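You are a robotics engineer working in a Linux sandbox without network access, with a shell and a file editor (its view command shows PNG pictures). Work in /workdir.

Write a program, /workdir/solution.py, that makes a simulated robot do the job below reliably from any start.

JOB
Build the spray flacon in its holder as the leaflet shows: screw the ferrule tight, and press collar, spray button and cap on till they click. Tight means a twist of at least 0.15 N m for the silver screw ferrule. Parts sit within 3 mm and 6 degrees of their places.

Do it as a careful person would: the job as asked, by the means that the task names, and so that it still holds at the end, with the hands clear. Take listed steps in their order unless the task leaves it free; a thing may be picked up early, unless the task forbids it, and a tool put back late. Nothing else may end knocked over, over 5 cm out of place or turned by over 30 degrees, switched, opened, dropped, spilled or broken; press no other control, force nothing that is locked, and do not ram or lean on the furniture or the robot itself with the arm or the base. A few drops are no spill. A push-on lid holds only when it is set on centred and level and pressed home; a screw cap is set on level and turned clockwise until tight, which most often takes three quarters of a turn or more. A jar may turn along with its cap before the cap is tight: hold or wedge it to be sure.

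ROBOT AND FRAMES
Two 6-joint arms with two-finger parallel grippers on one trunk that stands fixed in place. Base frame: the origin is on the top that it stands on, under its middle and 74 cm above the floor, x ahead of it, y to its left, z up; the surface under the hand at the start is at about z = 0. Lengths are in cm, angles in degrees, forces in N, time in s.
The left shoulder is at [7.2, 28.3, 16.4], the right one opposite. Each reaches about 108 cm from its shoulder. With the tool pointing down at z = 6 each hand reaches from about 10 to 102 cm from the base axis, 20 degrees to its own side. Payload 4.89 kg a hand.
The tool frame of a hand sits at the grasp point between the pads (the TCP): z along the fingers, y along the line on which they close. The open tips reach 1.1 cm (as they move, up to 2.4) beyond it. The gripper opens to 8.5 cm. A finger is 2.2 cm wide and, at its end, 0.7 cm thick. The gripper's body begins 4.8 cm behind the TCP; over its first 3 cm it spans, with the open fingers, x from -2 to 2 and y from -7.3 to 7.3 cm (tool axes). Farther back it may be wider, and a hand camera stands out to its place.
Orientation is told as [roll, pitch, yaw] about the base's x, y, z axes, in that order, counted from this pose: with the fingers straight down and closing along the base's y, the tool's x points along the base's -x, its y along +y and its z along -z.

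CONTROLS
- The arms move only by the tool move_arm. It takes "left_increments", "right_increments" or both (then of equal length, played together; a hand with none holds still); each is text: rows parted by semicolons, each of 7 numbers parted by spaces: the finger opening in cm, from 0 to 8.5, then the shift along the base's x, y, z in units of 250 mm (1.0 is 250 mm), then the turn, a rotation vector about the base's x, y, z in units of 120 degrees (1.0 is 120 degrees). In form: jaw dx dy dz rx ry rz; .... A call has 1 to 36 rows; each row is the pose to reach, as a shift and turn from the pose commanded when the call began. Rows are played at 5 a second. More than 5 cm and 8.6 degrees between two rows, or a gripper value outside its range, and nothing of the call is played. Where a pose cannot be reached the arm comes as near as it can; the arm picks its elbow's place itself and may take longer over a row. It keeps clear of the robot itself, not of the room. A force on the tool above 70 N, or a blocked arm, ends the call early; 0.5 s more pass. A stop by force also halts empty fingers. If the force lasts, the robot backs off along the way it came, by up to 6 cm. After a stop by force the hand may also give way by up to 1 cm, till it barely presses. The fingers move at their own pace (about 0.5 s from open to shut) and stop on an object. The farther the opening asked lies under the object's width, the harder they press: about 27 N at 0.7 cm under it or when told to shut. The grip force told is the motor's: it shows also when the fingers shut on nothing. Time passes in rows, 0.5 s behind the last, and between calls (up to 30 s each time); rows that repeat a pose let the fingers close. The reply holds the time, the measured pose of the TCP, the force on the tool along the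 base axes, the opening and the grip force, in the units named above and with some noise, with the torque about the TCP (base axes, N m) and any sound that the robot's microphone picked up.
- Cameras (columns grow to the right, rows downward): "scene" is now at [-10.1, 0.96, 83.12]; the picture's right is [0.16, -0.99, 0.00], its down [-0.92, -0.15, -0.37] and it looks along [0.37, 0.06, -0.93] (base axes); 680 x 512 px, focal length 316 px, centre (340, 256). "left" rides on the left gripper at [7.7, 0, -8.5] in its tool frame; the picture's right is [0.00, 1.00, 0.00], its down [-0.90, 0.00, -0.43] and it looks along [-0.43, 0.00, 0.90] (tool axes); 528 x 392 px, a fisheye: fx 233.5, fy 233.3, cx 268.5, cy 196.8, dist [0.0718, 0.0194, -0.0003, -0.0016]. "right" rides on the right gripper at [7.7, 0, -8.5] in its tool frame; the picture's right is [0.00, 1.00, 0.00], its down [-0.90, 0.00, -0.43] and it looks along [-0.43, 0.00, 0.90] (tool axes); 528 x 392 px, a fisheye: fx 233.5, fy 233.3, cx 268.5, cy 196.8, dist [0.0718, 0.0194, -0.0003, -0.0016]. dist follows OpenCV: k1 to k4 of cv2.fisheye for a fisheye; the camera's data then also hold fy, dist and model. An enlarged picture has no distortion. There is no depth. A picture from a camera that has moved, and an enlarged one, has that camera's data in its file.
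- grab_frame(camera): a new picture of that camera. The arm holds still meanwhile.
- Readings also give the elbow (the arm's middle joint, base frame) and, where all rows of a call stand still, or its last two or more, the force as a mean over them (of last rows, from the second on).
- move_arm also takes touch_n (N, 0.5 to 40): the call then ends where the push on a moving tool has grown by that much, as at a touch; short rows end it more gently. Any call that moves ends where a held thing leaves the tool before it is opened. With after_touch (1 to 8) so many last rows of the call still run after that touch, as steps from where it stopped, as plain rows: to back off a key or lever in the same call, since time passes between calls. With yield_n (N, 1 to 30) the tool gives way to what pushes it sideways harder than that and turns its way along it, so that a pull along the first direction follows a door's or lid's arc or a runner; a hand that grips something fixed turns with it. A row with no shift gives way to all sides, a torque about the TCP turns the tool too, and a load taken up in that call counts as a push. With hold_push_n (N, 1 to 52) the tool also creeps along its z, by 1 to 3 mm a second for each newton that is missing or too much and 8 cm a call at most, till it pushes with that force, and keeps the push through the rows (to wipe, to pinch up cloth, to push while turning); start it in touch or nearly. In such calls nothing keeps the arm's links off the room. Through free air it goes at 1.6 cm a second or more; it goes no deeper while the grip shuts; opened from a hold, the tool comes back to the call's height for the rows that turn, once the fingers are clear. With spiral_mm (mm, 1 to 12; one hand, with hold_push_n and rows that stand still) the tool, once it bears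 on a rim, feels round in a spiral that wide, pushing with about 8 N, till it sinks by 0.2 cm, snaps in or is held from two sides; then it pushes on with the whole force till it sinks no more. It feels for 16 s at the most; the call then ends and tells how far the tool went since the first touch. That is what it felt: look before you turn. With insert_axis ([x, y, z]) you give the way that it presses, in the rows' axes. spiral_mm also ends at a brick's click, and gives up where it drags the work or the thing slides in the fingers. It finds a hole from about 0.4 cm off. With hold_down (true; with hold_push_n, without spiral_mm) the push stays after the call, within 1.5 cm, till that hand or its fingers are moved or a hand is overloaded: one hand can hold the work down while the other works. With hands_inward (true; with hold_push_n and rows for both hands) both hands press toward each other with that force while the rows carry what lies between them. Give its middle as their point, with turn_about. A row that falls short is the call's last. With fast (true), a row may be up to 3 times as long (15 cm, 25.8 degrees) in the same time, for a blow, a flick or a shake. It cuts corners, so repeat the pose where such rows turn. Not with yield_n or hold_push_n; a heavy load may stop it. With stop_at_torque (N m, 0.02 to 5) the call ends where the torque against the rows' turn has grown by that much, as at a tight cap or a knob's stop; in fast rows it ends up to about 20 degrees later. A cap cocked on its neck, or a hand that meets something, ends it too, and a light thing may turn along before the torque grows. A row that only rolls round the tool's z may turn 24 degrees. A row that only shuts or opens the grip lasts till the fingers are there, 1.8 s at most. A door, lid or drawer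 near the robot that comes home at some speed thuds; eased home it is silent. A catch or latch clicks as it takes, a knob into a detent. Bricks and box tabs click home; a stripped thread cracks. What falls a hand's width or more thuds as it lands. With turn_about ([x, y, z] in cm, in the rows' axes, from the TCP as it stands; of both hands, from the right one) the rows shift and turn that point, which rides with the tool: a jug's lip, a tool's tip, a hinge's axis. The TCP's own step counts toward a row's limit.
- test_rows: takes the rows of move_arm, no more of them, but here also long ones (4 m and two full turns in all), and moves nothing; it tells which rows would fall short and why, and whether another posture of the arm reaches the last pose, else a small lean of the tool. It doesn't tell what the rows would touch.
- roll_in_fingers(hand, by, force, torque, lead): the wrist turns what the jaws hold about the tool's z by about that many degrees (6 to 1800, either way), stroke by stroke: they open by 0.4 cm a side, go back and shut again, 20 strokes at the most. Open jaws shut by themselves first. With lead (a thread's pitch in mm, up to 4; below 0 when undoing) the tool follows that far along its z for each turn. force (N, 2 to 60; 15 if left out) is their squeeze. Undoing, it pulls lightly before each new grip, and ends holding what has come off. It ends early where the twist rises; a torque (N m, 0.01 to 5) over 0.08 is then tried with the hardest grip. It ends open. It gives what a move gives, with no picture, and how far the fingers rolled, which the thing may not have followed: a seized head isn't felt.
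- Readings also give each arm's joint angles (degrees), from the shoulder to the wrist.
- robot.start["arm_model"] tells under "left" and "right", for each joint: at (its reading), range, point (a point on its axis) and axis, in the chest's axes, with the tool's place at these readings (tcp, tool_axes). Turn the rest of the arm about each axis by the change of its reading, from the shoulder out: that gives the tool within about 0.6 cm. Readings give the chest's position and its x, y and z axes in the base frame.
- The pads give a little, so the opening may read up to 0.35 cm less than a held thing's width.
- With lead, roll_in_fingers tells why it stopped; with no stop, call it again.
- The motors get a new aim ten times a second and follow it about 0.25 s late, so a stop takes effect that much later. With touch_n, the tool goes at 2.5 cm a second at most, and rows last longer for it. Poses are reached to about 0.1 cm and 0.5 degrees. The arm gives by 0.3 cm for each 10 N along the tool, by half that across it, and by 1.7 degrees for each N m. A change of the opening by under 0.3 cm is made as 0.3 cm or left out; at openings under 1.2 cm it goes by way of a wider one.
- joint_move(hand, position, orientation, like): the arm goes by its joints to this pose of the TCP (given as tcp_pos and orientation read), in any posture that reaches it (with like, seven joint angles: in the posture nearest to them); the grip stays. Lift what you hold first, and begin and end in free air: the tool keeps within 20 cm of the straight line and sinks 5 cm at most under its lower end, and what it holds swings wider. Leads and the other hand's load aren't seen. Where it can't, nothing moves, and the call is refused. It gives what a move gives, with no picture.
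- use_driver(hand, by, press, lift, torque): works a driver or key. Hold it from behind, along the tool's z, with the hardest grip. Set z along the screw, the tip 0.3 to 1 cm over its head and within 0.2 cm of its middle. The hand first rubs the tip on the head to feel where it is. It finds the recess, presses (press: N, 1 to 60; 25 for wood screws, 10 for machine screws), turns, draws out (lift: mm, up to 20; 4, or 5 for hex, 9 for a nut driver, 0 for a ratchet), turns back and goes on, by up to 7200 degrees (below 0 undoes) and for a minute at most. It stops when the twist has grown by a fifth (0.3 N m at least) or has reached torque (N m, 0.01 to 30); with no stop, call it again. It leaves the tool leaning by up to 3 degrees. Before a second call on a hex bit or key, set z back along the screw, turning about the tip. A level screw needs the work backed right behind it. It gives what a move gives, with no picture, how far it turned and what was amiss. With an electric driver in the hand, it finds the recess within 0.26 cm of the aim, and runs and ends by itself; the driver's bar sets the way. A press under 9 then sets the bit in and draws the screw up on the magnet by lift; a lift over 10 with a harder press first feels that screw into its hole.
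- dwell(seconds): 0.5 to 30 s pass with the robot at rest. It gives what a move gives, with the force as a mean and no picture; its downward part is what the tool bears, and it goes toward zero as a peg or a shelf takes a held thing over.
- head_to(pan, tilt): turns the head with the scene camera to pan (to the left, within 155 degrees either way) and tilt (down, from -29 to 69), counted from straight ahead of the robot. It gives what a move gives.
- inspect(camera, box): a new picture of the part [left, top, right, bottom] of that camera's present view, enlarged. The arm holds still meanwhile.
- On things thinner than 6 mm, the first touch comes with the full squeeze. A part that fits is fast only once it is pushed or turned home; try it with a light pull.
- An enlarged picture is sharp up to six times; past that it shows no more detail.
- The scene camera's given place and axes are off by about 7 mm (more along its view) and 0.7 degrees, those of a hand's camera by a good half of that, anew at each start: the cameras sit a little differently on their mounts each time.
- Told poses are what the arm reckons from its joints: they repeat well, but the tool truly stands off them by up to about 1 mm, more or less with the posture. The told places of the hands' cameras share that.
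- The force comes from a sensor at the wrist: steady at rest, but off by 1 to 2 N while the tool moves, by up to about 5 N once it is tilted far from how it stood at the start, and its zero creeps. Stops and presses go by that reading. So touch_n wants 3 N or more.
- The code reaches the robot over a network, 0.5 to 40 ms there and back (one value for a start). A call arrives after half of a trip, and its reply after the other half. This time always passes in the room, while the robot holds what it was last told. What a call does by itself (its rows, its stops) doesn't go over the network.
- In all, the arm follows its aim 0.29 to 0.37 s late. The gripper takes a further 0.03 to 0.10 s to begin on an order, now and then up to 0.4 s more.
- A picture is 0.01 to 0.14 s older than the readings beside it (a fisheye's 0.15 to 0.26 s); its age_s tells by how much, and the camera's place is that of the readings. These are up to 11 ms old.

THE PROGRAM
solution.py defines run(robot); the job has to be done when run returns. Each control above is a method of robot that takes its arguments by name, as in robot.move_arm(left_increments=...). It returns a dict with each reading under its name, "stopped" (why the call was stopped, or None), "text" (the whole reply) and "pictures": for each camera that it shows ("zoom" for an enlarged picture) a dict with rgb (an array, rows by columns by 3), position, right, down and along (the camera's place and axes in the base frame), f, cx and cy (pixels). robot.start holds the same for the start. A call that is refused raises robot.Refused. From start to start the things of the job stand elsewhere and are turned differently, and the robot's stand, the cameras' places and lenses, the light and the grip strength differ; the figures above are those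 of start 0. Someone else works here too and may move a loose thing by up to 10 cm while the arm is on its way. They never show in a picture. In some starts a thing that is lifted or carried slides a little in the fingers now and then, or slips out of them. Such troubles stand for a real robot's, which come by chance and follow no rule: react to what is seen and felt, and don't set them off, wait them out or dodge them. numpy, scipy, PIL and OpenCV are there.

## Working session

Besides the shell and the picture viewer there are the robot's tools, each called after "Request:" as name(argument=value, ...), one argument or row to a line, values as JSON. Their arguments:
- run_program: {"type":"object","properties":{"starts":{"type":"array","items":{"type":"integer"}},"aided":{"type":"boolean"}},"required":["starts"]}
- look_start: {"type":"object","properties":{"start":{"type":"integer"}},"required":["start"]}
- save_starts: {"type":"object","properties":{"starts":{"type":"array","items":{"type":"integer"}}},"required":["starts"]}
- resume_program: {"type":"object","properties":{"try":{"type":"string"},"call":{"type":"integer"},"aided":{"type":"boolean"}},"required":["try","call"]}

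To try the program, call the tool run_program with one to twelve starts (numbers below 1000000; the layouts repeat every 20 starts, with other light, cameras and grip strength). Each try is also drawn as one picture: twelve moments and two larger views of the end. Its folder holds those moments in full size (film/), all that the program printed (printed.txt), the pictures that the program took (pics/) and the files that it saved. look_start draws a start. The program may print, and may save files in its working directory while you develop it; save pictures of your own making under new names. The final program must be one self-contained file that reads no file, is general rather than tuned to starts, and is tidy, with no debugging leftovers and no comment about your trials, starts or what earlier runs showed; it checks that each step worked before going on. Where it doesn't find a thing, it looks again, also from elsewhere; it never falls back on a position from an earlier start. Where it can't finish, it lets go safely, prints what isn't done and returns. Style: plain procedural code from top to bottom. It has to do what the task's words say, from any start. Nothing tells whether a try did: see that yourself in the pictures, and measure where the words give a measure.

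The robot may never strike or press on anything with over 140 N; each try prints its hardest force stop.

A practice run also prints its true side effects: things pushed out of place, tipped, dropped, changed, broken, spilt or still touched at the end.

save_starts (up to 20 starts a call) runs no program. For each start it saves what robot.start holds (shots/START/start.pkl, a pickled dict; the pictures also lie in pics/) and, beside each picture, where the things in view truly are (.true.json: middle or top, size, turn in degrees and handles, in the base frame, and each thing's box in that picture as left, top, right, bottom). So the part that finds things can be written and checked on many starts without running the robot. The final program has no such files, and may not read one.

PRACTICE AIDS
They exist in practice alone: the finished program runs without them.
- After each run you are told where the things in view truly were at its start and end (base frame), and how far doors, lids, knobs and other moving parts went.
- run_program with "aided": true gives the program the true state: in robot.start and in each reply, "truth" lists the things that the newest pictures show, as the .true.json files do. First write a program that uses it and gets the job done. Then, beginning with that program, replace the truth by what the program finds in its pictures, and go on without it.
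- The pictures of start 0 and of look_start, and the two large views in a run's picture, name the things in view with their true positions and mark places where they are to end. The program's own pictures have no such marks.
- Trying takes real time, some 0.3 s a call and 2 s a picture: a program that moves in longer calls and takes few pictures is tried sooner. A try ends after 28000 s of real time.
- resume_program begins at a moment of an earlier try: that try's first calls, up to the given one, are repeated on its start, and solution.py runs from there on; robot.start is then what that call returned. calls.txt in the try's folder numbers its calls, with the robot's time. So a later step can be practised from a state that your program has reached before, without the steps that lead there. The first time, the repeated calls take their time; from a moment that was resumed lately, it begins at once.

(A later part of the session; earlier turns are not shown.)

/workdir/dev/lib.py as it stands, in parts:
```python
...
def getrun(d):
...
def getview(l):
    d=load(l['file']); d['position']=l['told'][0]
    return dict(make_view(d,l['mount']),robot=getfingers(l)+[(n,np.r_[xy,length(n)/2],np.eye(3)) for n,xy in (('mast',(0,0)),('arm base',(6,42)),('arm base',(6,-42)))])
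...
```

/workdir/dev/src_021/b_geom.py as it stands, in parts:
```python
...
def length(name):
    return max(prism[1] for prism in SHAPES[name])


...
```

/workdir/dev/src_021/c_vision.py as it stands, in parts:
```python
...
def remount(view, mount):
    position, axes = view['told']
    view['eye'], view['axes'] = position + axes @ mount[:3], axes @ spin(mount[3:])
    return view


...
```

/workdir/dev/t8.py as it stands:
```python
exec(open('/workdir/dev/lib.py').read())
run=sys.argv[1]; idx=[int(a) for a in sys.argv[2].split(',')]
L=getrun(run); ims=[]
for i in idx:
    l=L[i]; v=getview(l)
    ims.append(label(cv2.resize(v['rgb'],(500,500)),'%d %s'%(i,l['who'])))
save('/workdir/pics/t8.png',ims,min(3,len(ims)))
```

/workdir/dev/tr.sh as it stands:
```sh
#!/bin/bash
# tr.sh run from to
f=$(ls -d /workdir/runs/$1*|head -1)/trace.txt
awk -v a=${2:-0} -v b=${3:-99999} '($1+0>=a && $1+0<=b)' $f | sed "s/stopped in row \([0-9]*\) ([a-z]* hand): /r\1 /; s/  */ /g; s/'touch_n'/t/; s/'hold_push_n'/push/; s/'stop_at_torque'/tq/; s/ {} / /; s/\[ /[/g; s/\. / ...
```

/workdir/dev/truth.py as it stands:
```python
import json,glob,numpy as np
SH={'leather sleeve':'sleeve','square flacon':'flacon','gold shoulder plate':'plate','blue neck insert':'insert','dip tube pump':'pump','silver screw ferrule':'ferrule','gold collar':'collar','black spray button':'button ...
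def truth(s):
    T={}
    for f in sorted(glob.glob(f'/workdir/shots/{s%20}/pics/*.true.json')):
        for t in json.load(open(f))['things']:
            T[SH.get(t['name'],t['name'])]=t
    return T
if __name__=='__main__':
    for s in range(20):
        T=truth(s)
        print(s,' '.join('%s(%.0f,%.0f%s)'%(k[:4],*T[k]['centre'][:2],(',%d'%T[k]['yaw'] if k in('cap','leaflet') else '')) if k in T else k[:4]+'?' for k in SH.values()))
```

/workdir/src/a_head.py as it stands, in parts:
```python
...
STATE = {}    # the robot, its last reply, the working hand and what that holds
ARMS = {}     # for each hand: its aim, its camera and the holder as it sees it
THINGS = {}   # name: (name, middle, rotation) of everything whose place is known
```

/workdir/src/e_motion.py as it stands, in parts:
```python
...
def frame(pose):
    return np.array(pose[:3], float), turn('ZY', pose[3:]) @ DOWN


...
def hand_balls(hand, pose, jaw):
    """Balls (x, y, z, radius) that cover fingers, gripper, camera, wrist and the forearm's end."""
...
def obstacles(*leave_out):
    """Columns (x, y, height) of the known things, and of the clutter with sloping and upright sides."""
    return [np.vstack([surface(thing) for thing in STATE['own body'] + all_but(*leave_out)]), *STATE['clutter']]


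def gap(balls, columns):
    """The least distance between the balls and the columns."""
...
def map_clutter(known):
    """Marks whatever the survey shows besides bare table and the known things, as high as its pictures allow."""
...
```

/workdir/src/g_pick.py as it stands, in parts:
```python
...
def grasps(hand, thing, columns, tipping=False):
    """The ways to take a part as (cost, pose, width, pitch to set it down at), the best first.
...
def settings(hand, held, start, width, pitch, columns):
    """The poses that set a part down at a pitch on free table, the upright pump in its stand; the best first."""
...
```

View /workdir/pics/t8.png

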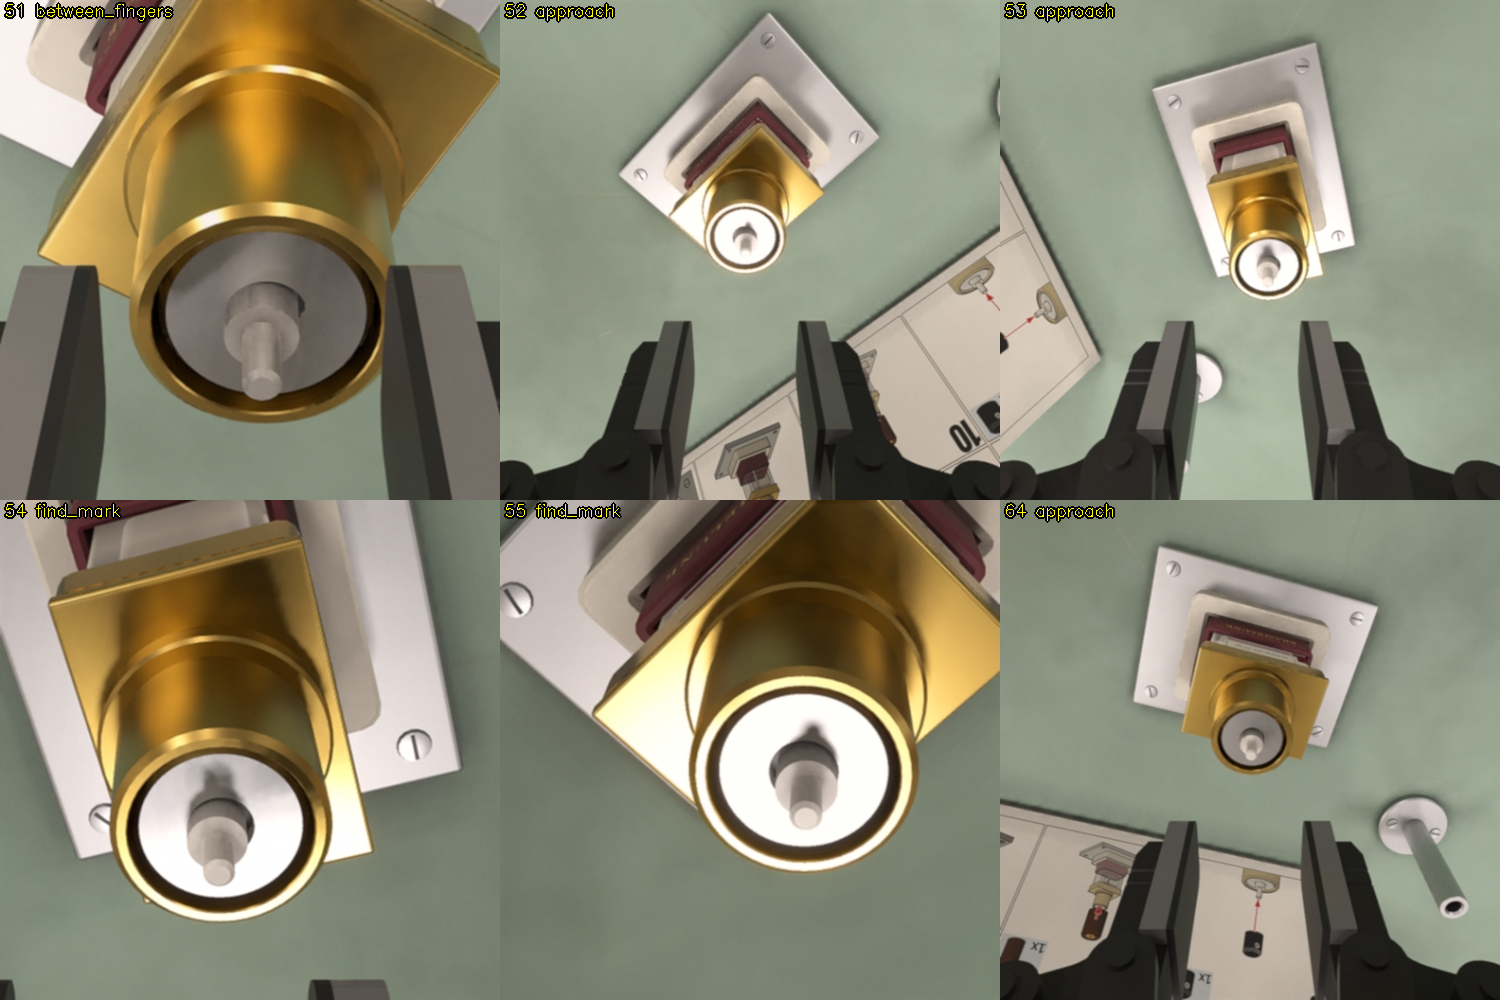

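```bash
cd /workdir && dev/tr.sh 023_start58 138 168 190 | head -24; cat dev/t15.py; python dev/t8.py 023_start58 3,2,24,25,26,27
```

```text
 140.8 mv l [37.96 1.59 9.48 -89.71 0] {t: 5} STOP [38.01, 1.55, 10.0] [-0.1, 0.0, -89.8] F [0.0, 0.5, 0.8] T 0.03 w 3.88 44.6 ['r16 TOUCH; ']
 140.8 sink (plate) -> True
 140.8 find_seat (plate, -89.71) -> True
 140.8 put_on (plate) -> True
 142.0 mv l {'jaw': 5.279999999999999} [38.01, 1.55, 10.0] [-0.1, 0.0, -89.8] F [-0.1, 0.2, 0.2] T 0.04 w 5.32 0.1 
 143.3 mv l [37.96 1.59 14.5 -89.71 0] [37.95, 1.58, 14.45] [-0.1, 0.0, -89.8] F [0.3, 0.2, -0.3] T 0.01 w 5.32 0.0 
 143.3 look #23 check_seat
 143.3 refine check_seat 0.83 plate@[37.99 1.52 8.1] y90.0 t0.0 d [0.01 -0.02 0]
 143.3 check_seat (plate) -> True
 143.3 choose_grasp (insert@[56.24 15.49 0.75] y0.0 t0.0) -> ([56.24 15.49 3.24 -90 0], 1.82)
 146.9 mv l [56.24 15.49 7 -90 0] [56.28, 15.54, 7.01] [0.0, -0.1, -89.8] F [-0.1, 0.1, 0.2] T 0.0 w 3.2 0.0 
 146.9 look #24 approach ('blue neck insert', [56.2, 15.5, 0.8], 0)
 146.9 sight (view, insert) -> (0.85, insert@[56.17 15.5 0.75] y0.0 t0.0)
 146.9 leaning (insert@[56.17 15.5 0.75] y0.0 t0.0) -> False
 148.6 mv l [56.17 15.5 4.49 -90 0] [56.17, 15.46, 4.52] [0.1, -0.1, -89.8] F [-0.8, 0.2, 1.6] T 0.01 w 3.2 0.1 
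 149.8 mv l [56.17 15.5 3.24 -90 0] {t: 6} STOP [56.16, 15.43, 4.15] [0.4, -0.3, -90.0] F [-0.1, 0.0, -0.3] T 0.02 w 3.2 0.1 ['r3 TOUCH; ']
 150.7 mv l [56.17 15.5 7.15 -90 0] [56.15, 15.47, 7.16] [-0.1, 0.1, -89.9] F [0.1, -0.2, -0.6] T 0.01 w 3.2 0.1 
 150.7 pick_up (insert) -> False
 150.7 choose_grasp (insert@[56.17 15.5 0.75] y0.0 t0.0) -> ([56.17 15.5 3.24 -75 0], 1.82)
 153.1 mv l [56.17 15.5 7 -75 0] [56.14, 15.48, 7.06] [-0.2, 0.1, -75.1] F [0.5, 0.0, -0.6] T 0.01 w 3.2 0.1 
 153.1 look #25 approach ('blue neck insert', [56.2, 15.5, 0.8], 0)
 153.1 sight (view, insert) -> (0.85, insert@[56.15 15.54 0.75] y0.0 t0.0)
 153.1 leaning (insert@[56.15 15.54 0.75] y0.0 t0.0) -> False
 154.8 mv l [56.15 15.54 4.49 -75 0] [56.12, 15.52, 4.56] [0.5, -0.1, -75.2] F [-0.7, -0.2, 1.8] T -0.02 w 3.2 0.1 
exec(open('/workdir/dev/lib.py').read())
def state(run,i=-1):
    d=glob.glob(f'/workdir/runs/{run}*')[0]; D=pickle.load(open(d+'/log.pkl','rb')); l=D['log'][i]
    THINGS.clear(); THINGS.update(l['things']); STATE.update(clutter=D['clutter'],hand=l['hand'],built=l['built'],held=None,lean=l['lean'])
    ARMS.update(left=dict(base=np.array([6.,41.6]),pose=np.zeros(5)),right=dict(base=np.array([6.,-41.6]),pose=np.zeros(5)))
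    feet = [('mast', (0, 0))] + [('arm base', ARMS[hand]['base']) for hand in ARMS]
    STATE['own body'] = [surface((name, np.r_[xy, length(name) / 2], np.eye(3))) for name, xy in feet]
def px(p): return int(390-6*p[1]),int(450-6*p[0])
def draw():
    im=np.full((510,780,3),255,np.uint8); C=obstacles()
    for c,col in ((C[2],0),(C[1],1),(C[0],2)):
        for p in c:
            g=int(230-p[2]*8); colr=[(g,g,255),(255,g,g),(0,150,0)][col]
            x,y=px(p); r=[3,2,1][col]; cv2.rectangle(im,(x-r,y-r),(x+r-1,y+r-1),colr,-1)
    return im
if __name__=='__main__':
  ims=[]
  for run in sys.argv[1].split(','):
    state(run); im=draw()
    if 'cap' in THINGS and not upright(THINGS['cap']):
        t0=time.time(); P=roomy_places(THINGS['cap']); print(run,len(P),time.time()-t0)
        for c,laid,g,e in P: cv2.circle(im,px(laid[1]),5,(0,0,0),1)
    ims.append(label(im,run))
  save('/workdir/pics/t15.png',ims,2)
```

View /workdir/pics/t8.png

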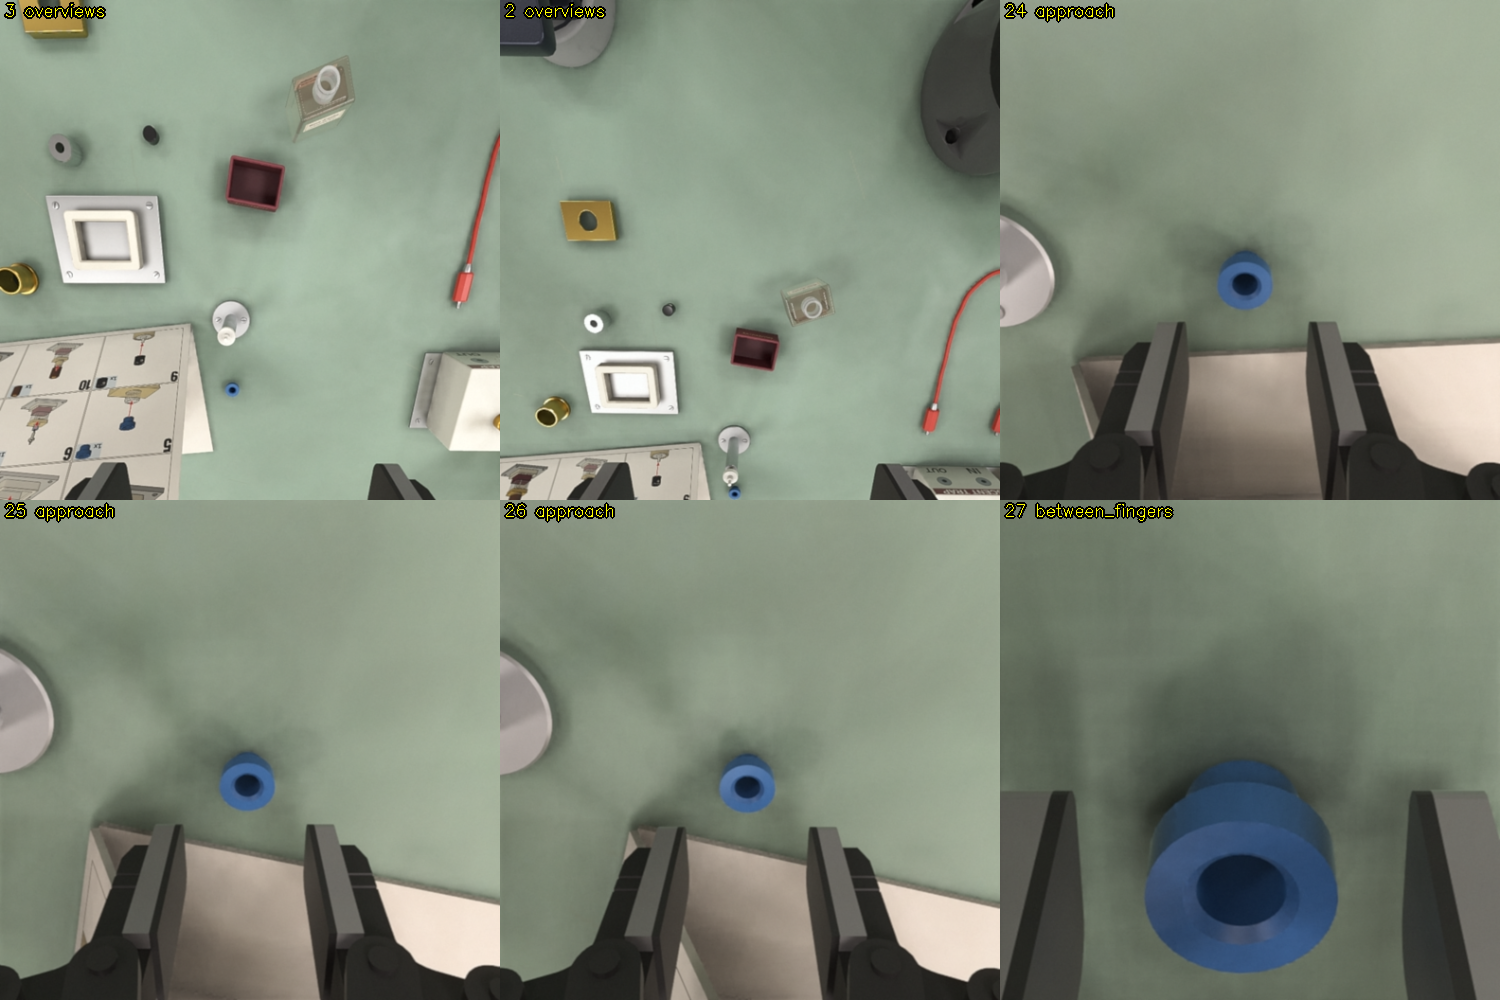

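```bash
cd /workdir && dev/tr.sh 023_start57 582 680 200 | grep "relocate\|unreach\|foot_end" | awk '{k=$2; if(k=="unreachable"){n++; if(n<5)print} else {if(n)print "   ("n" unreachable)"; n=0; print}}' | head -30
cat > dev/st.py <<'E'
exec(open('/workdir/dev/lib.py').read())
def state(run,i=None):
    L=getrun(run); S=[l for l in L if l['who']=='calibrate'][-1]; l=L[i] if i is not None else S
    mount=[x for x in L if x['who']=='calibrate'][3:]
    m=next((x['mount'] for x in L[8:] if x['hand']=='right'),np.zeros(6))
    THINGS.clear(); THINGS.update(l['things'])
    STATE.update(hand=l['hand'],built=l['built'],held=None,lean=l['lean'],upset=False,missed=[],tried=[],surveyed=dict(S['things']),overviews=[remount(getview(x),m) for x in L[:4]])
    ARMS.update(left=dict(base=np.array([6.,41.6]),pose=np.zeros(5),jaw=8),right=dict(base=np.array([6.,-41.6]),pose=np.zeros(5),jaw=8))
    STATE['own body']=[(n,np.r_[xy,length(n)/2],np.eye(3)) for n,xy in (('mast',(0,0)),('arm base',(6,41.6)),('arm base',(6,-41.6)))]
    map_clutter(list(S['things'].values())); return L
def px(p): return int(300-4.5*p[1]),int(345-4.5*p[0])
def draw():
    im=np.full((390,600,3),255,np.uint8); C=obstacles()
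    for c,col in ((C[2],0),(C[1],1),(C[0],2)):
        for p in c:
            g=int(230-p[2]*8); colr=[(g,g,255),(255,g,g),(0,150,0)][col]
            x,y=px(p); r=[3,2,1][col]; cv2.rectangle(im,(x-r,y-r),(x+r-1,y+r-1),colr,-1)
    return im
RUNS='021_start60 018_start41 019_start42 019_start43 019_start44 019_start45 019_start46 019_start47 020_start48 020_start49 020_start50 020_start51 020_start52 023_start53 023_start54 022_start55 022_start56 023_start57 023_start58'.split()
E
cat > /tmp/t.py <<'E'
exec(open('/workdir/dev/st.py').read())
state('023_start57',81); th=THINGS['cap']; C=obstacles('cap'); print(th[1])
for h in ARMS:
    for c,p,w,a in grasps(h,th,C,True):
        b=hand_balls(h,p,w+1.4); print(h,'%.2f'%c,p,a,[round(gap(b,x),1) for x in C], min(z-r for _,_,z,r in b if r>1.5))
        pos,ax=frame(p); E=settings(h,('cap',(th[1]-pos)@ax,ax.T@th[2]),p,w,a,C); print('  ends',len(E),E[:3])
E
python /tmp/t.py
```

```text
 586.4 look #82 foot_end_checked
 586.4 refine foot_end_checked 0.70 cap@[19.97 -18.02 1.93] y-90.5 t90.0 d [-0.02 -0 0]
 586.4 foot_end_checked (cap@[19.99 -18.02 1.93] y-91.4 t90.0) -> cap@[19.97 -18.02 1.93] y-90.5 t90.0
 597.4 relocate (left, cap@[19.97 -18.02 1.93] y-90.5 t90.0, ((0.00, [19.98 -16.47 2.45 89.54 60], 3.90, -30.00), (0.18, [19.98 -16.85 2.83 -90.46 -30], 3.90, 60.00))) -> True
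 603.5 look #84 foot_end_checked
 603.5 refine foot_end_checked 0.73 cap@[19.99 -18.02 1.93] y-89.6 t90.0 d [0.05 0.03 0]
 603.5 foot_end_checked (cap@[19.95 -18.04 1.93] y-89.2 t90.0) -> cap@[19.99 -18.02 1.93] y-89.6 t90.0
 614.5 relocate (left, cap@[19.99 -18.02 1.93] y-89.6 t90.0, ((0.00, [19.98 -16.47 2.45 90.43 60], 3.90, -30.00), (0.18, [19.98 -16.85 2.83 -89.57 -30], 3.90, 60.00))) -> True
 620.9 look #86 foot_end_checked
 620.9 refine foot_end_checked 0.76 cap@[20 -18 1.93] y-89.7 t90.0 d [0.08 0.02 0]
 620.9 foot_end_checked (cap@[19.92 -18.02 1.93] y-89.5 t90.0) -> cap@[20 -18 1.93] y-89.7 t90.0
 631.2 relocate (left, cap@[20 -18 1.93] y-89.7 t90.0, ((0.00, [19.99 -16.45 2.45 90.28 60], 3.90, -30.00), (0.18, [19.99 -16.83 2.83 -89.72 -30], 3.90, 60.00))) -> True
 637.1 look #88 foot_end_checked
 637.1 refine foot_end_checked 0.76 cap@[19.98 -18.01 1.93] y-89.5 t90.0 d [0.05 0.01 0]
 637.1 foot_end_checked (cap@[19.93 -18.02 1.93] y-89.6 t90.0) -> cap@[19.98 -18.01 1.93] y-89.5 t90.0
 648.9 relocate (left, cap@[19.98 -18.01 1.93] y-89.5 t90.0, ((0.00, [19.97 -16.46 2.45 90.46 60], 3.90, -30.00), (0.18, [19.97 -16.84 2.83 -89.54 -30], 3.90, 60.00))) -> True
 654.9 look #90 foot_end_checked
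 654.9 refine foot_end_checked 0.71 cap@[19.98 -18.03 1.93] y-90.4 t90.0 d [0.06 0 0]
 654.9 foot_end_checked (cap@[19.92 -18.03 1.93] y-89.4 t90.0) -> cap@[19.98 -18.03 1.93] y-90.4 t90.0
 666.6 relocate (left, cap@[19.98 -18.03 1.93] y-90.4 t90.0, ((0.00, [19.99 -16.48 2.45 89.6 60], 3.90, -30.00), (0.18, [19.99 -16.86 2.83 -90.4 -30], 3.90, 60.00))) -> True
 672.6 look #92 foot_end_checked
 672.6 refine foot_end_checked 0.76 cap@[19.99 -18.03 1.93] y-89.6 t90.0 d [0.08 -0.01 0]
 672.6 foot_end_checked (cap@[19.91 -18.02 1.93] y-89.1 t90.0) -> cap@[19.99 -18.03 1.93] y-89.6 t90.0
[ 20.009 -17.954   1.927]
left 0.09 [ 20.008 -16.785   2.826 -89.964 -30.   ] 60.00011885595859 [np.float64(3.7), 8, 8] 4.902907316901046
  ends 151 [array([ 16.   ,  -6.899,   3.769, -90.   ,  60.   ]), array([ 16.45 ,  -6.779,   3.769, -60.   ,  60.   ]), array([  15.55 ,   -6.779,    3.769, -120.   ,   60.   ])]
left 0.09 [ 20.008 -16.405   2.446  90.036  60.   ] -30.00011885595859 [np.float64(1.6), 8, 8] 1.5717393002826707
  ends 341 [array([ 16.   ,  -6.519,   4.149,  90.   , -30.   ]), array([ 15.74 ,  -6.45 ,   4.149,  60.   , -30.   ]), array([ 16.   ,  -2.519,   4.149,  90.   , -30.   ])]
right 0.09 [ 20.008 -16.785   2.826 -89.964 -30.   ] 60.00011885595859 [np.float64(3.7), 8, 8] 4.902907316901047
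  ends 211 [array([ 32.45 , -18.779,   3.769, -60.   ,  60.   ]), array([ 32.45 , -22.779,   3.769, -60.   ,  60.   ]), array([ 32.45 , -26.779,   3.769, -60.   ,  60.   ])]
right 0.09 [ 20.008 -16.405   2.446  90.036  60.   ] -30.00011885595859 [np.float64(1.6), 8, 8] 3.6956395451429396
  ends 432 [array([ 32.26 , -18.45 ,   4.149, 120.   , -30.   ]), array([ 36.26 , -18.45 ,   4.149, 120.   , -30.   ]), array([ 36.26 , -22.45 ,   4.149, 120.   , -30.   ])]
```

```bash
cd /workdir && wc -l src/*.py && cat build.sh && cat src/a_head.py src/b_geom.py
```

```text
   66 src/a_head.py
  114 src/b_geom.py
  147 src/c_vision.py
  148 src/d_detect.py
  267 src/e_motion.py
  189 src/f_find.py
  308 src/g_pick.py
  234 src/h_build.py
 1473 total
#!/bin/bash
cd /workdir
cat src/*.py > solution.py
if [ "$1" != "clean" ]; then
echo "TRACE=['best_sighting','choose_grasp','sight','nozzle_direction','foot_end_checked','sink','find_seat','press_home','screw_tight','put_on','check_seat','pick_up','search_for','relocate','leaning','likeliest_rest','find_mark','between_fingers']" >> solution.py
cat dev/hooks.py >> solution.py; fi
python -m pyflakes solution.py 2>/dev/null | head; python -c "import ast;ast.parse(open('solution.py').read())"; wc -l solution.py
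"""Builds the spray flacon in its holder. Lengths are in cm, angles in degrees, forces in N."""
import cv2
import numpy as np
from scipy.ndimage import distance_transform_edt, map_coordinates
from scipy.optimize import least_squares
from scipy.spatial.transform import Rotation

# Every thing is a stack of prisms: (bottom, top, half length, half width, corner radius, solid).
SHAPES = {
    'holder': [(0, .8, 6.13, 4.54, .1, 1), (.8, 2.35, 3.8, 3., .8, 1), (.8, 2.35, 2.83, 2.03, .1, 0)],
    'stand': [(0, .25, 2.37, 2.37, 2.37, 1), (.25, 7.75, .8, .8, .8, 1)],
    'sleeve': [(0, 3.55, 2.75, 1.95, .3, 1), (.4, 3.55, 2.43, 1.63, .05, 0)],
    'flacon': [(0, 7.25, 2.4, 1.6, .3, 1), (7.25, 9, .88, .88, .88, 1), (7.25, 9, .68, .68, .68, 0)],
    'plate': [(0, 1., 2.68, 1.9, .3, 1), (1., 1.2, 2.74, 1.94, .05, 1), (0, .84, 2.45, 1.65, .1, 0),
              (1., 1.2, 1.04, 1.04, 1.04, 0)],
    'insert': [(0, .9, .65, .65, .65, 1), (.9, 1.5, .91, .91, .91, 1), (0, 1.5, .425, .425, .425, 0)],
    'pump': [(0, 5.6, .12, .12, .12, 1), (5.6, 8.2, .4, .4, .4, 1), (8.2, 8.8, .92, .92, .92, 1),
             (8.8, 9.5, .4, .4, .4, 1), (9.5, 10.3, .2, .2, .2, 1)],
    'ferrule': [(0, 2.45, 1.2, 1.2, 1.2, 1), (2.45, 2.6, 1.09, 1.09, 1.09, 1), (0, 2.6, .45, .45, .45, 0),
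                (0, 2.25, .98, .98, .98, 0)],
    'collar': [(0, .35, 1.8, 1.8, 1.8, 1), (.35, 3.02, 1.47, 1.47, 1.47, 1), (0, 3.1, 1.25, 1.25, 1.25, 0)],
    'button': [(0, 1.32, .69, .69, .69, 1), (0, .7, .27, .27, .27, 0)],
    'cap': [(0, 5., 1.95, 1.95, 1.95, 1), (5., 5.2, 1.75, 1.75, 1.75, 1), (0, 4.6, 1.5, 1.5, 1.5, 0)],
    'arm base': [(0, 23, 7.6, 7.6, 7.6, 1)],
    'mast': [(0, 4.7, 5.2, 5.2, 5.2, 1), (4.7, 9.4, 6.8, 2.4, .5, 1)],
    'finger': [(0, 4, 1.15, .45, .05, 1)],
}
# The tilt at which a part lies when it has fallen over, where that is not 90 degrees.
LYING = {'insert': 69, 'pump': 85, 'collar': 97}
# Colour ranges against the table's colour: (less green, warmer, brighter), as logarithms.
GREY = ((.055, .2), (-.1, .12), (-2.5, 2))
GOLD = ((-.6, .04), (.13, 2), (-3, 2))
COLOURS = {
    'holder': [GREY], 'stand': [GREY], 'pump': [GREY], 'ferrule': [GREY], 'button': [GREY],
    'sleeve': [((.22, 2), (.03, .6), (-4, .2))],
    'flacon': [((.022, .16), (-.03, .2), (-.8, 1))],
    'plate': [GOLD, ((0, .2), (-.1, .2), (.3, 2))],
    'collar': [GOLD],
    'insert': [((-.2, .4), (-2, -.14), (-3, 2))],
    'cap': [((.04, .26), (.15, .8), (-2.5, .3))],
}

# The leaflet's order, with each part's seat (height of its foot) and the fingertips' height on it.
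ORDER = ['sleeve', 'flacon', 'plate', 'insert', 'pump', 'ferrule', 'collar', 'button', 'cap']
SEATS = {'sleeve': .8, 'flacon': 1.2, 'plate': 7.5, 'insert': 9.3, 'pump': 2.6, 'ferrule': 9.1,
         'collar': 8.7, 'button': 12.2, 'cap': 9.2}
TIPS = {'sleeve': 1.9, 'flacon': 4.5, 'plate': .25, 'insert': .85, 'pump': 8.15, 'ferrule': .9,
        'collar': .5, 'button': .45, 'cap': 2.6}
CLICKING = ('collar', 'button', 'cap')
PUMP_FOOT = .6
CATCHES = {'ferrule': .45, 'collar': .2, 'button': .2, 'cap': .2}
THREAD_ANGLE = 720
TIGHT = .22
STIFFNESS = 24

DOWN = np.diag([-1., 1., -1.])
SHOULDER = 13.3
CAMERA = np.array([7.7, 0, -8.5])
SIDE = {'right': 1, 'left': -1}
PARKING = [(20, 34), (50, 32), (80, 32), (110, 38), (135, 50)]
SURVEY = [(46, -18), (28, -18), (28, 18), (46, 18)]
WIDER_SURVEY = [(36, 0), (20, 8), (20, -8), (22, 24), (38, 36), (52, 26), (52, 0), (52, -26), (38, -36), (22, -24)]

STATE = {}    # the robot, its last reply, the working hand and what that holds
ARMS = {}     # for each hand: its aim, its camera and the holder as it sees it
THINGS = {}   # name: (name, middle, rotation) of everything whose place is known


# ---------------------------------------------------------------- geometry

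def turn(axis, angle):
    return Rotation.from_euler(axis, angle, degrees=True).as_matrix()


def spin(vector):
    return Rotation.from_rotvec(vector, degrees=True).as_matrix()


def wrap(angle, period=360):
    return (angle + period / 2) % period - period / 2


def length(name):
    return max(prism[1] for prism in SHAPES[name])


def radius(name):
    return max(np.hypot(a - c, b - c) + c for _, _, a, b, c, _ in SHAPES[name])


def is_round(name):
    return SHAPES[name][0][2] == SHAPES[name][0][3]


def bulk(name):
    """The middle of a thing's volume, from the middle of its height."""
    heights, volumes = zip(*[((low + high) / 2, (high - low) * a * b) for low, high, a, b, _, solid in SHAPES[name] if solid])
    return np.array([0, 0, np.average(heights, weights=volumes) - length(name) / 2])


def outline(a, b, corner, step):
    """Points and outward normals round a rectangle with rounded corners."""
    points, normals = [], []
    for k, (sx, sy) in enumerate(((1, 1), (-1, 1), (-1, -1), (1, -1))):
        hub = np.array([sx * (a - corner), sy * (b - corner)])
        n = max(1, round(corner * 1.57 / step), 5 * (a == corner))
        for angle in np.radians(90 * (k + (np.arange(n) + .5) / n)):
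            normals.append(np.array([np.cos(angle), np.sin(angle)]))
            points.append(hub + corner * normals[-1])
        out = np.round([-np.sin(k * np.pi / 2), np.cos(k * np.pi / 2)])
        side = 2 * abs(hub[k % 2])
        n = round(side / step)
        for s in (np.arange(n) + .5) / max(n, 1) * side:
            normals.append(out)
            points.append(hub + corner * out + s * np.array([-out[1], out[0]]))
    return np.array(points), np.array(normals)


def surface(thing):
    name, middle, rotation = thing
    rings = [np.c_[xy, np.full(len(xy), z - length(name) / 2)]
             for low, high, a, b, corner, solid in SHAPES[name] if solid
             for xy in [outline(a, b, corner, .6)[0]] for z in np.linspace(low, high, int(high - low) + 2)]
    return np.vstack(rings) @ rotation.T + middle


def rests(name):
    """The ways in which a thing can rest on the table, as things at the origin, the usual one first."""
    lying = turn('y', -LYING.get(name, 90))
    ways = [np.eye(3), turn('x', 180), lying] + [lying @ turn('z', 90)] * (not is_round(name))
    ways = {'holder': ways[:1], 'stand': ways[:1], 'pump': ways[2:], 'flacon': ways[:1] + ways[2:], 'cap': ways[::-1]}.get(name, ways)
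    return [(name, np.array([0, 0, -surface((name, np.zeros(3), way))[:, 2].min()]), way) for way in ways]


def inside(thing, points):
    """Which of the points lie in the material of a thing (name, middle, rotation)."""
    name, middle, rotation = thing
    x, y, z = np.moveaxis((points - middle) @ rotation, -1, 0)
    x, y, z = abs(x), abs(y), z + length(name) / 2
    filled = np.zeros(z.shape, bool)
    for low, high, a, b, corner, solid in SHAPES[name]:
        slack = -.03 if solid else .03
        dx, dy = x - a + corner, y - b + corner
        within = np.hypot(np.maximum(dx, 0), np.maximum(dy, 0)) < corner + slack
        if solid:
            filled |= within & (z > low - slack) & (z < high + slack)
        else:
            filled &= ~(within & (z > low - slack) & (z < high + .15))
    return filled


OUTLINES = {}


def edges(thing, eye, others=()):
    """Points and tangents of the edges of a thing that can be seen from the eye."""
    name, middle, rotation = thing
    step = radius(name) / 9
    eye_local = (eye - middle) @ rotation
    rows = []
    for prism in SHAPES[name]:
        low, high, a, b, corner, solid = prism
        if (name, prism) not in OUTLINES:
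            OUTLINES[name, prism] = outline(a, b, corner, step)
        xy, out = OUTLINES[name, prism]
        for z in (low, high):
            rows.append(np.c_[xy, np.full(len(xy), z), -out[:, 1], out[:, 0], np.zeros(len(xy))])
        facing = ((eye_local[:2] - xy) * out).sum(1)
        for i in np.flatnonzero(facing * np.roll(facing, 1) < 0) if solid else ():
            limb = xy[i] + (xy[i - 1] - xy[i]) * facing[i] / (facing[i] - facing[i - 1])
            if a != b:
                limb = xy[i] if abs(out[i]).min() > .01 else xy[i - 1]
            rows += [[[*limb, z, 0, 0, 1]] for z in np.arange(low + step / 2, high, 1.5 * step)]
    rows = np.vstack(rows)
    points = (rows[:, :3] - [0, 0, length(name) / 2]) @ rotation.T + middle
    sight = eye - points
    sight /= np.linalg.norm(sight, axis=1)[:, None]
    rays = points[:, None] + sight[:, None] * np.geomspace(.08, 9, 30)[:, None]
    seen = ~np.any([inside(t, rays).any(1) for t in (thing, *others)], axis=0)
    return points[seen], rows[seen, 3:] @ rotation.T
```

```bash
cd /workdir && cat src/c_vision.py src/d_detect.py
```

```text
# ---------------------------------------------------------------- pictures

def make_view(picture, mount):
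    """An enlarged picture with what is derived from it; mount corrects the told camera place."""
    view = {'rgb': picture['rgb'], 'f': picture['f'], 'bend': {},
            'centre': np.array([picture['cx'], picture['cy']]) - .5,
            'told': (np.array(picture['position'], float),
                     np.c_[picture['right'], picture['down'], picture['along']])}
    view['root'] = np.sqrt(picture['rgb'].astype(np.float32) + 10)
    return remount(view, mount)


def remount(view, mount):
    position, axes = view['told']
    view['eye'], view['axes'] = position + axes @ mount[:3], axes @ spin(mount[3:])
    return view


def project(view, points):
    local = (points - view['eye']) @ view['axes']
    return view['centre'] + view['f'] * local[..., :2] / np.maximum(local[..., 2:], .1)


def scale(view, point):
    """Pixels to the centimetre at a point."""
    return view['f'] / max((point - view['eye']) @ view['axes'][:, 2], 1)


def in_picture(view, pixels, margin=0):
    size = np.array(view['rgb'].shape[1::-1])
    return np.all((pixels >= margin) & (pixels <= size - 1 - margin), axis=-1)


def lookup(view, image, pixels):
    """The image's values at the pixels, zero outside the picture."""
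    valid = in_picture(view, pixels)
    index = np.where(valid[..., None], np.rint(pixels), 0).astype(int)
    return image[index[..., 1], index[..., 0]] * valid


def normals(view, points, tangents):
    along = project(view, points + .01 * tangents) - project(view, points)
    along /= np.linalg.norm(along, axis=1)[:, None] + 1e-9
    return np.c_[along[:, 1], -along[:, 0]]


def bend_map(view, blur):
    """Edge direction as a complex number of twice its angle, with a length near 1 on clear edges."""
    blur = max(.8, round(blur * 2) / 2)
    if blur not in view['bend']:
        soft = cv2.GaussianBlur(view['root'], (0, 0), blur)
        g = (cv2.Sobel(soft, cv2.CV_32F, 1, 0) + 1j * cv2.Sobel(soft, cv2.CV_32F, 0, 1)) * blur / 8
        view['bend'][blur] = (g * g).sum(2) / ((abs(g) ** 2).sum(2) + .15 ** 2)
    return view['bend'][blur]


def search(view, thing, reach, yaws=(0,), others=()):
    """Slides and turns a thing over the table to where its edges fit the picture best."""
    name, middle, rotation = thing
    step = max(reach / 7, .7 / scale(view, middle))
    field = bend_map(view, .6 * step * scale(view, middle))
    grid = np.arange(-reach, reach + 1e-6, step)
    shifts = np.stack(np.meshgrid(grid, grid), -1).reshape(-1, 2)
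    shifts -= shifts.mean(0)
    best = -1, thing
    for yaw in yaws:
        turned = turn('z', yaw) @ rotation
        middle = thing[1] + (rotation - turned) @ bulk(name)
        points, tangents = edges((name, middle, turned), view['eye'], others)
        if len(points) < 8:
            continue
        pixels = project(view, points)
        slopes = np.stack([project(view, points + d) - pixels for d in np.eye(3)[:2]])
        direction = (normals(view, points, tangents) @ [1, -1j]) ** 2
        scores = (lookup(view, field, pixels + np.tensordot(shifts, slopes, 1)) * direction).real.mean(1)
        if scores.max() > best[0]:
            best = scores.max(), (name, middle + [*shifts[scores.argmax()], 0], turned)
    return best


def edge_marks(view, points, tangents, reach):
    """For each model point the nearest strong edge across it: pixel, normal and weight."""
    pixels, across = project(view, points), normals(view, points, tangents)
    if 'soft' not in view:
        view['soft'] = cv2.GaussianBlur(view['root'], (0, 0), .8)
    s = np.arange(-reach - 1, reach + 1.01, .25)
    profile = 0
    for side in (-1.5, 0, 1.5):
        q = pixels[:, None] + s[:, None] * across[:, None] + side * across[:, None, ::-1] * [1, -1]
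        q = q.astype(np.float32)
        profile = profile + cv2.remap(view['soft'], q[..., 0], q[..., 1], cv2.INTER_LINEAR,
                                      borderMode=cv2.BORDER_REPLICATE) / 3
    slope = np.linalg.norm(profile[:, 8:] - profile[:, :-8], axis=2) / 2
    s = s[4:-4]
    peaks = slope * ((slope >= np.roll(slope, 1, 1)) & (slope >= np.roll(slope, -1, 1)))
    peaks[:, [0, -1]] = 0
    k = (peaks * np.exp(-(s / reach) ** 2)).argmax(1)
    strength = peaks[np.arange(len(k)), k] * in_picture(view, pixels, 3)
    return pixels + s[k, None] * across, across, strength ** 2 / (strength ** 2 + .15 ** 2)


def shifted(thing, change):
    name, middle, rotation = thing
    return name, middle + change[:3], spin(change[3:]) @ rotation


def misfit(view, points, marks):
    pixels, across, weight = marks
    return ((project(view, points) - pixels) * across).sum(1) * weight


def refine(view, thing, freedom, others=(), reach=.15):
    """Fits a thing to the picture's edges; each row of freedom is a shift and turn it may make."""
    freedom = np.array(freedom, float)
    pixels_per_cm = scale(view, thing[1])
    for part in (1, .6, .35):
        points, tangents = edges(thing, view['eye'], others)
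        if len(points) < 8:
            return 0, thing
        span = max(1.5, reach * part * pixels_per_cm)
        marks = edge_marks(view, points, tangents, span)

        def residuals(amounts):
            change = amounts @ freedom
            moved = (points - thing[1]) @ spin(change[3:]).T + thing[1] + change[:3]
            return np.r_[misfit(view, moved, marks), amounts]

        fit = least_squares(residuals, np.zeros(len(freedom)), loss='cauchy', f_scale=span / 3,
                            diff_step=1e-3, max_nfev=15)
        thing = shifted(thing, fit.x @ freedom)
    return edge_score(view, thing, others), thing


def edge_support(view, thing, others):
    """The pixels of a thing's visible edges, and how clearly the picture has such an edge at each."""
    points, tangents = edges(thing, view['eye'], others)
    if len(points) < 8:
        return np.zeros((1, 2)), np.zeros(1)
    field = bend_map(view, .025 * scale(view, thing[1]))
    direction = (normals(view, points, tangents) @ [1, -1j]) ** 2
    return project(view, points), (lookup(view, field, project(view, points)) * direction).real


def edge_score(view, thing, others=()):
    return float(edge_support(view, thing, others)[1].mean())


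# ---------------------------------------------------------------- finding things

def tints(view):
    """Each pixel's colour against the table's, which is the commonest green in the picture."""
    if 'tints' not in view:
        red, green, blue = cv2.split(np.log(cv2.GaussianBlur(view['rgb'].astype(np.float32), (0, 0), 1.2) + 1))
        values = np.dstack([(red + blue) / 2 - green, (red - blue) / 2, green])
        sample = values[::3, ::3].reshape(-1, 3)
        sample = sample[(sample[:, 0] < -.06) & (abs(sample[:, 1]) < .2)]
        table = np.array([-.12, 0, 5])
        for span in (1, .04, .025):
            near = sample[abs(sample[:, :2] - table[:2]).max(1) < span]
            if len(near) > 50:
                table = np.median(near, axis=0)
        view['tints'] = (values - table).astype(np.float32)
        # In glare the table's green is cut off, and a shiny thing turns white.
        view['tints'][(green > np.log(236)) & (green - np.maximum(red, blue) > .03), 0] = 0
        view['white'] = np.minimum(red, green) > np.log(245)
        view['tints'][view['white'], 2] += .3
        less_green, warmer, brighter = cv2.split(view['tints'])
        view['table'] = (np.hypot(less_green / .045, warmer / .09) < 1) & (brighter > -1.1)
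    return view['tints']


def coloured(view, name):
    values = tints(view)
    return np.any([cv2.inRange(values, *zip(*ranges)) for ranges in COLOURS[name]], axis=0)


def silhouette(view, things, grow=0.):
    """The pixels that the things cover, each grown by so many centimetres."""
    mask = np.zeros(view['rgb'].shape[:2], np.uint8)
    for name, middle, rotation in things:
        for low, high, a, b, corner, solid in SHAPES[name]:
            xy = outline(a + grow, b + grow, corner + grow, radius(name) / 3)[0]
            local = np.vstack([np.c_[xy, np.full(len(xy), z - length(name) / 2)] for z in (low - grow, high + grow)])
            pixels = project(view, local @ rotation.T + middle)
            if solid and abs(pixels).max() < 3000:
                cv2.fillConvexPoly(mask, cv2.convexHull(np.rint(pixels).astype(np.int32)), 1)
    return mask > 0


def table_grid(step):
    x, y = np.meshgrid(np.arange(-10, 75, step), np.arange(-65, 65, step), indexing='ij')
    return np.dstack([x, y, 0 * x])


def quality(view, thing, covered):
    """How well edges, colour and the bare table round it agree with a thing: 0 to 1."""
    body = silhouette(view, [thing])
    around = silhouette(view, [thing], 1.) & ~silhouette(view, [thing], .35) & ~covered
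    if (body & ~covered).sum() < max(20, .5 * body.sum()) or not around.any():
        return 0
    colour = coloured(view, thing[0])[body & ~covered].mean()
    bare = view['table'][around].mean() + view['white'][around].mean() / 2
    return edge_score(view, thing) * min(1, colour / .5) * min(1, bare / .65)


def flat_freedom(thing):
    """Sliding on the table, and turning on it where that changes the look."""
    symmetric = is_round(thing[0]) and abs(thing[2][2, 2]) > .99
    return np.diag([1, 1, 0, 0, 0, 20])[[0, 1] if symmetric else [0, 1, 5]]


def locate(view, thing, reach, others):
    """The fit and exact place of a thing that is within reach of where it is expected."""
    freedom = flat_freedom(thing)
    thing = search(view, thing, reach, (-6, -3, 0, 3, 6) if len(freedom) > 2 else (0,), others)[1]
    return refine(view, thing, freedom, others)


def rough_fits(view, rest, point, reach, others):
    """A thing resting in a certain way near a point: its best fit, as (score, thing), in each quarter turn."""
    name, middle, rotation = rest
    hub = rotation @ bulk(name)
    ray = point - view['eye']
    middle = view['eye'] + ray * ((middle + hub - view['eye'])[2] / ray[2]) - hub
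    standing = abs(rotation[2, 2]) > .99
    yaws = np.arange(0, 180 if standing else 360, 5 if name == 'pump' else 11.25)
    quarters = [[0]] if standing and is_round(name) else np.split(yaws, 2 if standing else 4)
    return [search(view, (name, middle, rotation), reach, quarter, others) for quarter in quarters]


def detect(view, rest, others):
    """The likeliest places in a picture of a thing that rests in a certain way, as (quality, thing)."""
    name = rest[0]
    covered = silhouette(view, others, .3)
    grid = table_grid(.25) + [0, 0, .3 if name in ('stand', 'holder') else rest[1][2]]
    pixels = project(view, grid)
    size = 4 * min(radius(name), 4)
    own = lookup(view, coloured(view, name) & ~covered, pixels).astype(np.float32)
    clutter, shown = (cv2.GaussianBlur(lookup(view, mask, pixels).astype(np.float32), (0, 0), 1.5 * size + 2)
                      for mask in (~view['table'] & ~covered, ~covered))
    response = (cv2.GaussianBlur(own, (0, 0), size / 2) - clutter / (shown + 1e-3)) * in_picture(view, pixels, 4)
    found = []
    for _ in range(4):
        peak = np.unravel_index(response.argmax(), response.shape)
        if response[peak] < .06:
            break
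        response[np.linalg.norm(grid - grid[peak], axis=2) < radius(name) + .8] = 0
        point = np.r_[grid[peak][:2], (rest[1] + rest[2] @ bulk(name))[2]]
        thing = max(rough_fits(view, rest, point, .5 * radius(name) + .4, ()), key=lambda fit: fit[0])[1]
        thing = locate(view, thing, .35, ())[1]
        found.append((quality(view, thing, covered), thing))
    return sorted(found, key=lambda item: -item[0])


def evidence(view, thing, others):
    """What speaks for a thing in a picture: edges found count for it, edges missed against it."""
    pixels, support = edge_support(view, thing, others)
    apart = np.linalg.norm(pixels[:, None] - pixels, axis=2) / (radius(thing[0]) / 9 * scale(view, thing[1]))
    return float(((support - .3) / np.exp(-apart ** 2).sum(1)).sum()) / 40


def likeliest_rest(view, thing, others):
    """A part that may have fallen over, resting in the way that the picture bears out best."""
    name, middle, rotation = thing
    point = middle + rotation @ bulk(name)
    reach = max(.5 * radius(name) + .3, .25 * length(name))
    rough = [fit[1] for rest in rests(name) for fit in rough_fits(view, rest, point, reach, others)]
    fits = [locate(view, fit, .4, others)[1] for fit in rough + [thing]]
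    return max(fits, key=lambda fit: evidence(view, fit, others))


def fit_mount(views, thing, mount, others):
    """The camera's mounting error and the place of a fixed thing, from several pictures of it."""
    sightings = [locate(view, search(remount(view, mount), thing, 2., others=others)[1], .4, others)[1]
                 for view in views]
    thing = thing[0], np.mean([seen[1] for seen in sightings], axis=0), thing[2]
    for reach in (.2, .2, .12, .08, .06):
        marked = []
        for view, seen in zip(views, sightings):
            points, tangents = edges(seen, remount(view, mount)['eye'], others)
            marks = edge_marks(view, points, tangents, max(1.5, reach * scale(view, thing[1])))
            marked.append((view, (points - seen[1]) @ seen[2], marks))

        def residuals(x):
            _, middle, rotation = shifted(thing, [x[6], x[7], 0, 0, 0, x[8]])
            rows = np.concatenate([misfit(remount(view, x[:6]), points @ rotation.T + middle, marks)
                                   for view, points, marks in marked]) / (6 * reach)
            return np.r_[6 * reach * np.sign(rows) * np.sqrt(np.log1p(rows ** 2)), 3 * x[:6]]

        x = least_squares(residuals, np.r_[mount, 0, 0, 0], max_nfev=30).x
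        mount, thing = x[:6], shifted(thing, [x[6], x[7], 0, 0, 0, x[8]])
        sightings = [thing] * len(views)
    return np.mean([edge_score(remount(view, mount), thing, others) for view in views]), mount, thing
```

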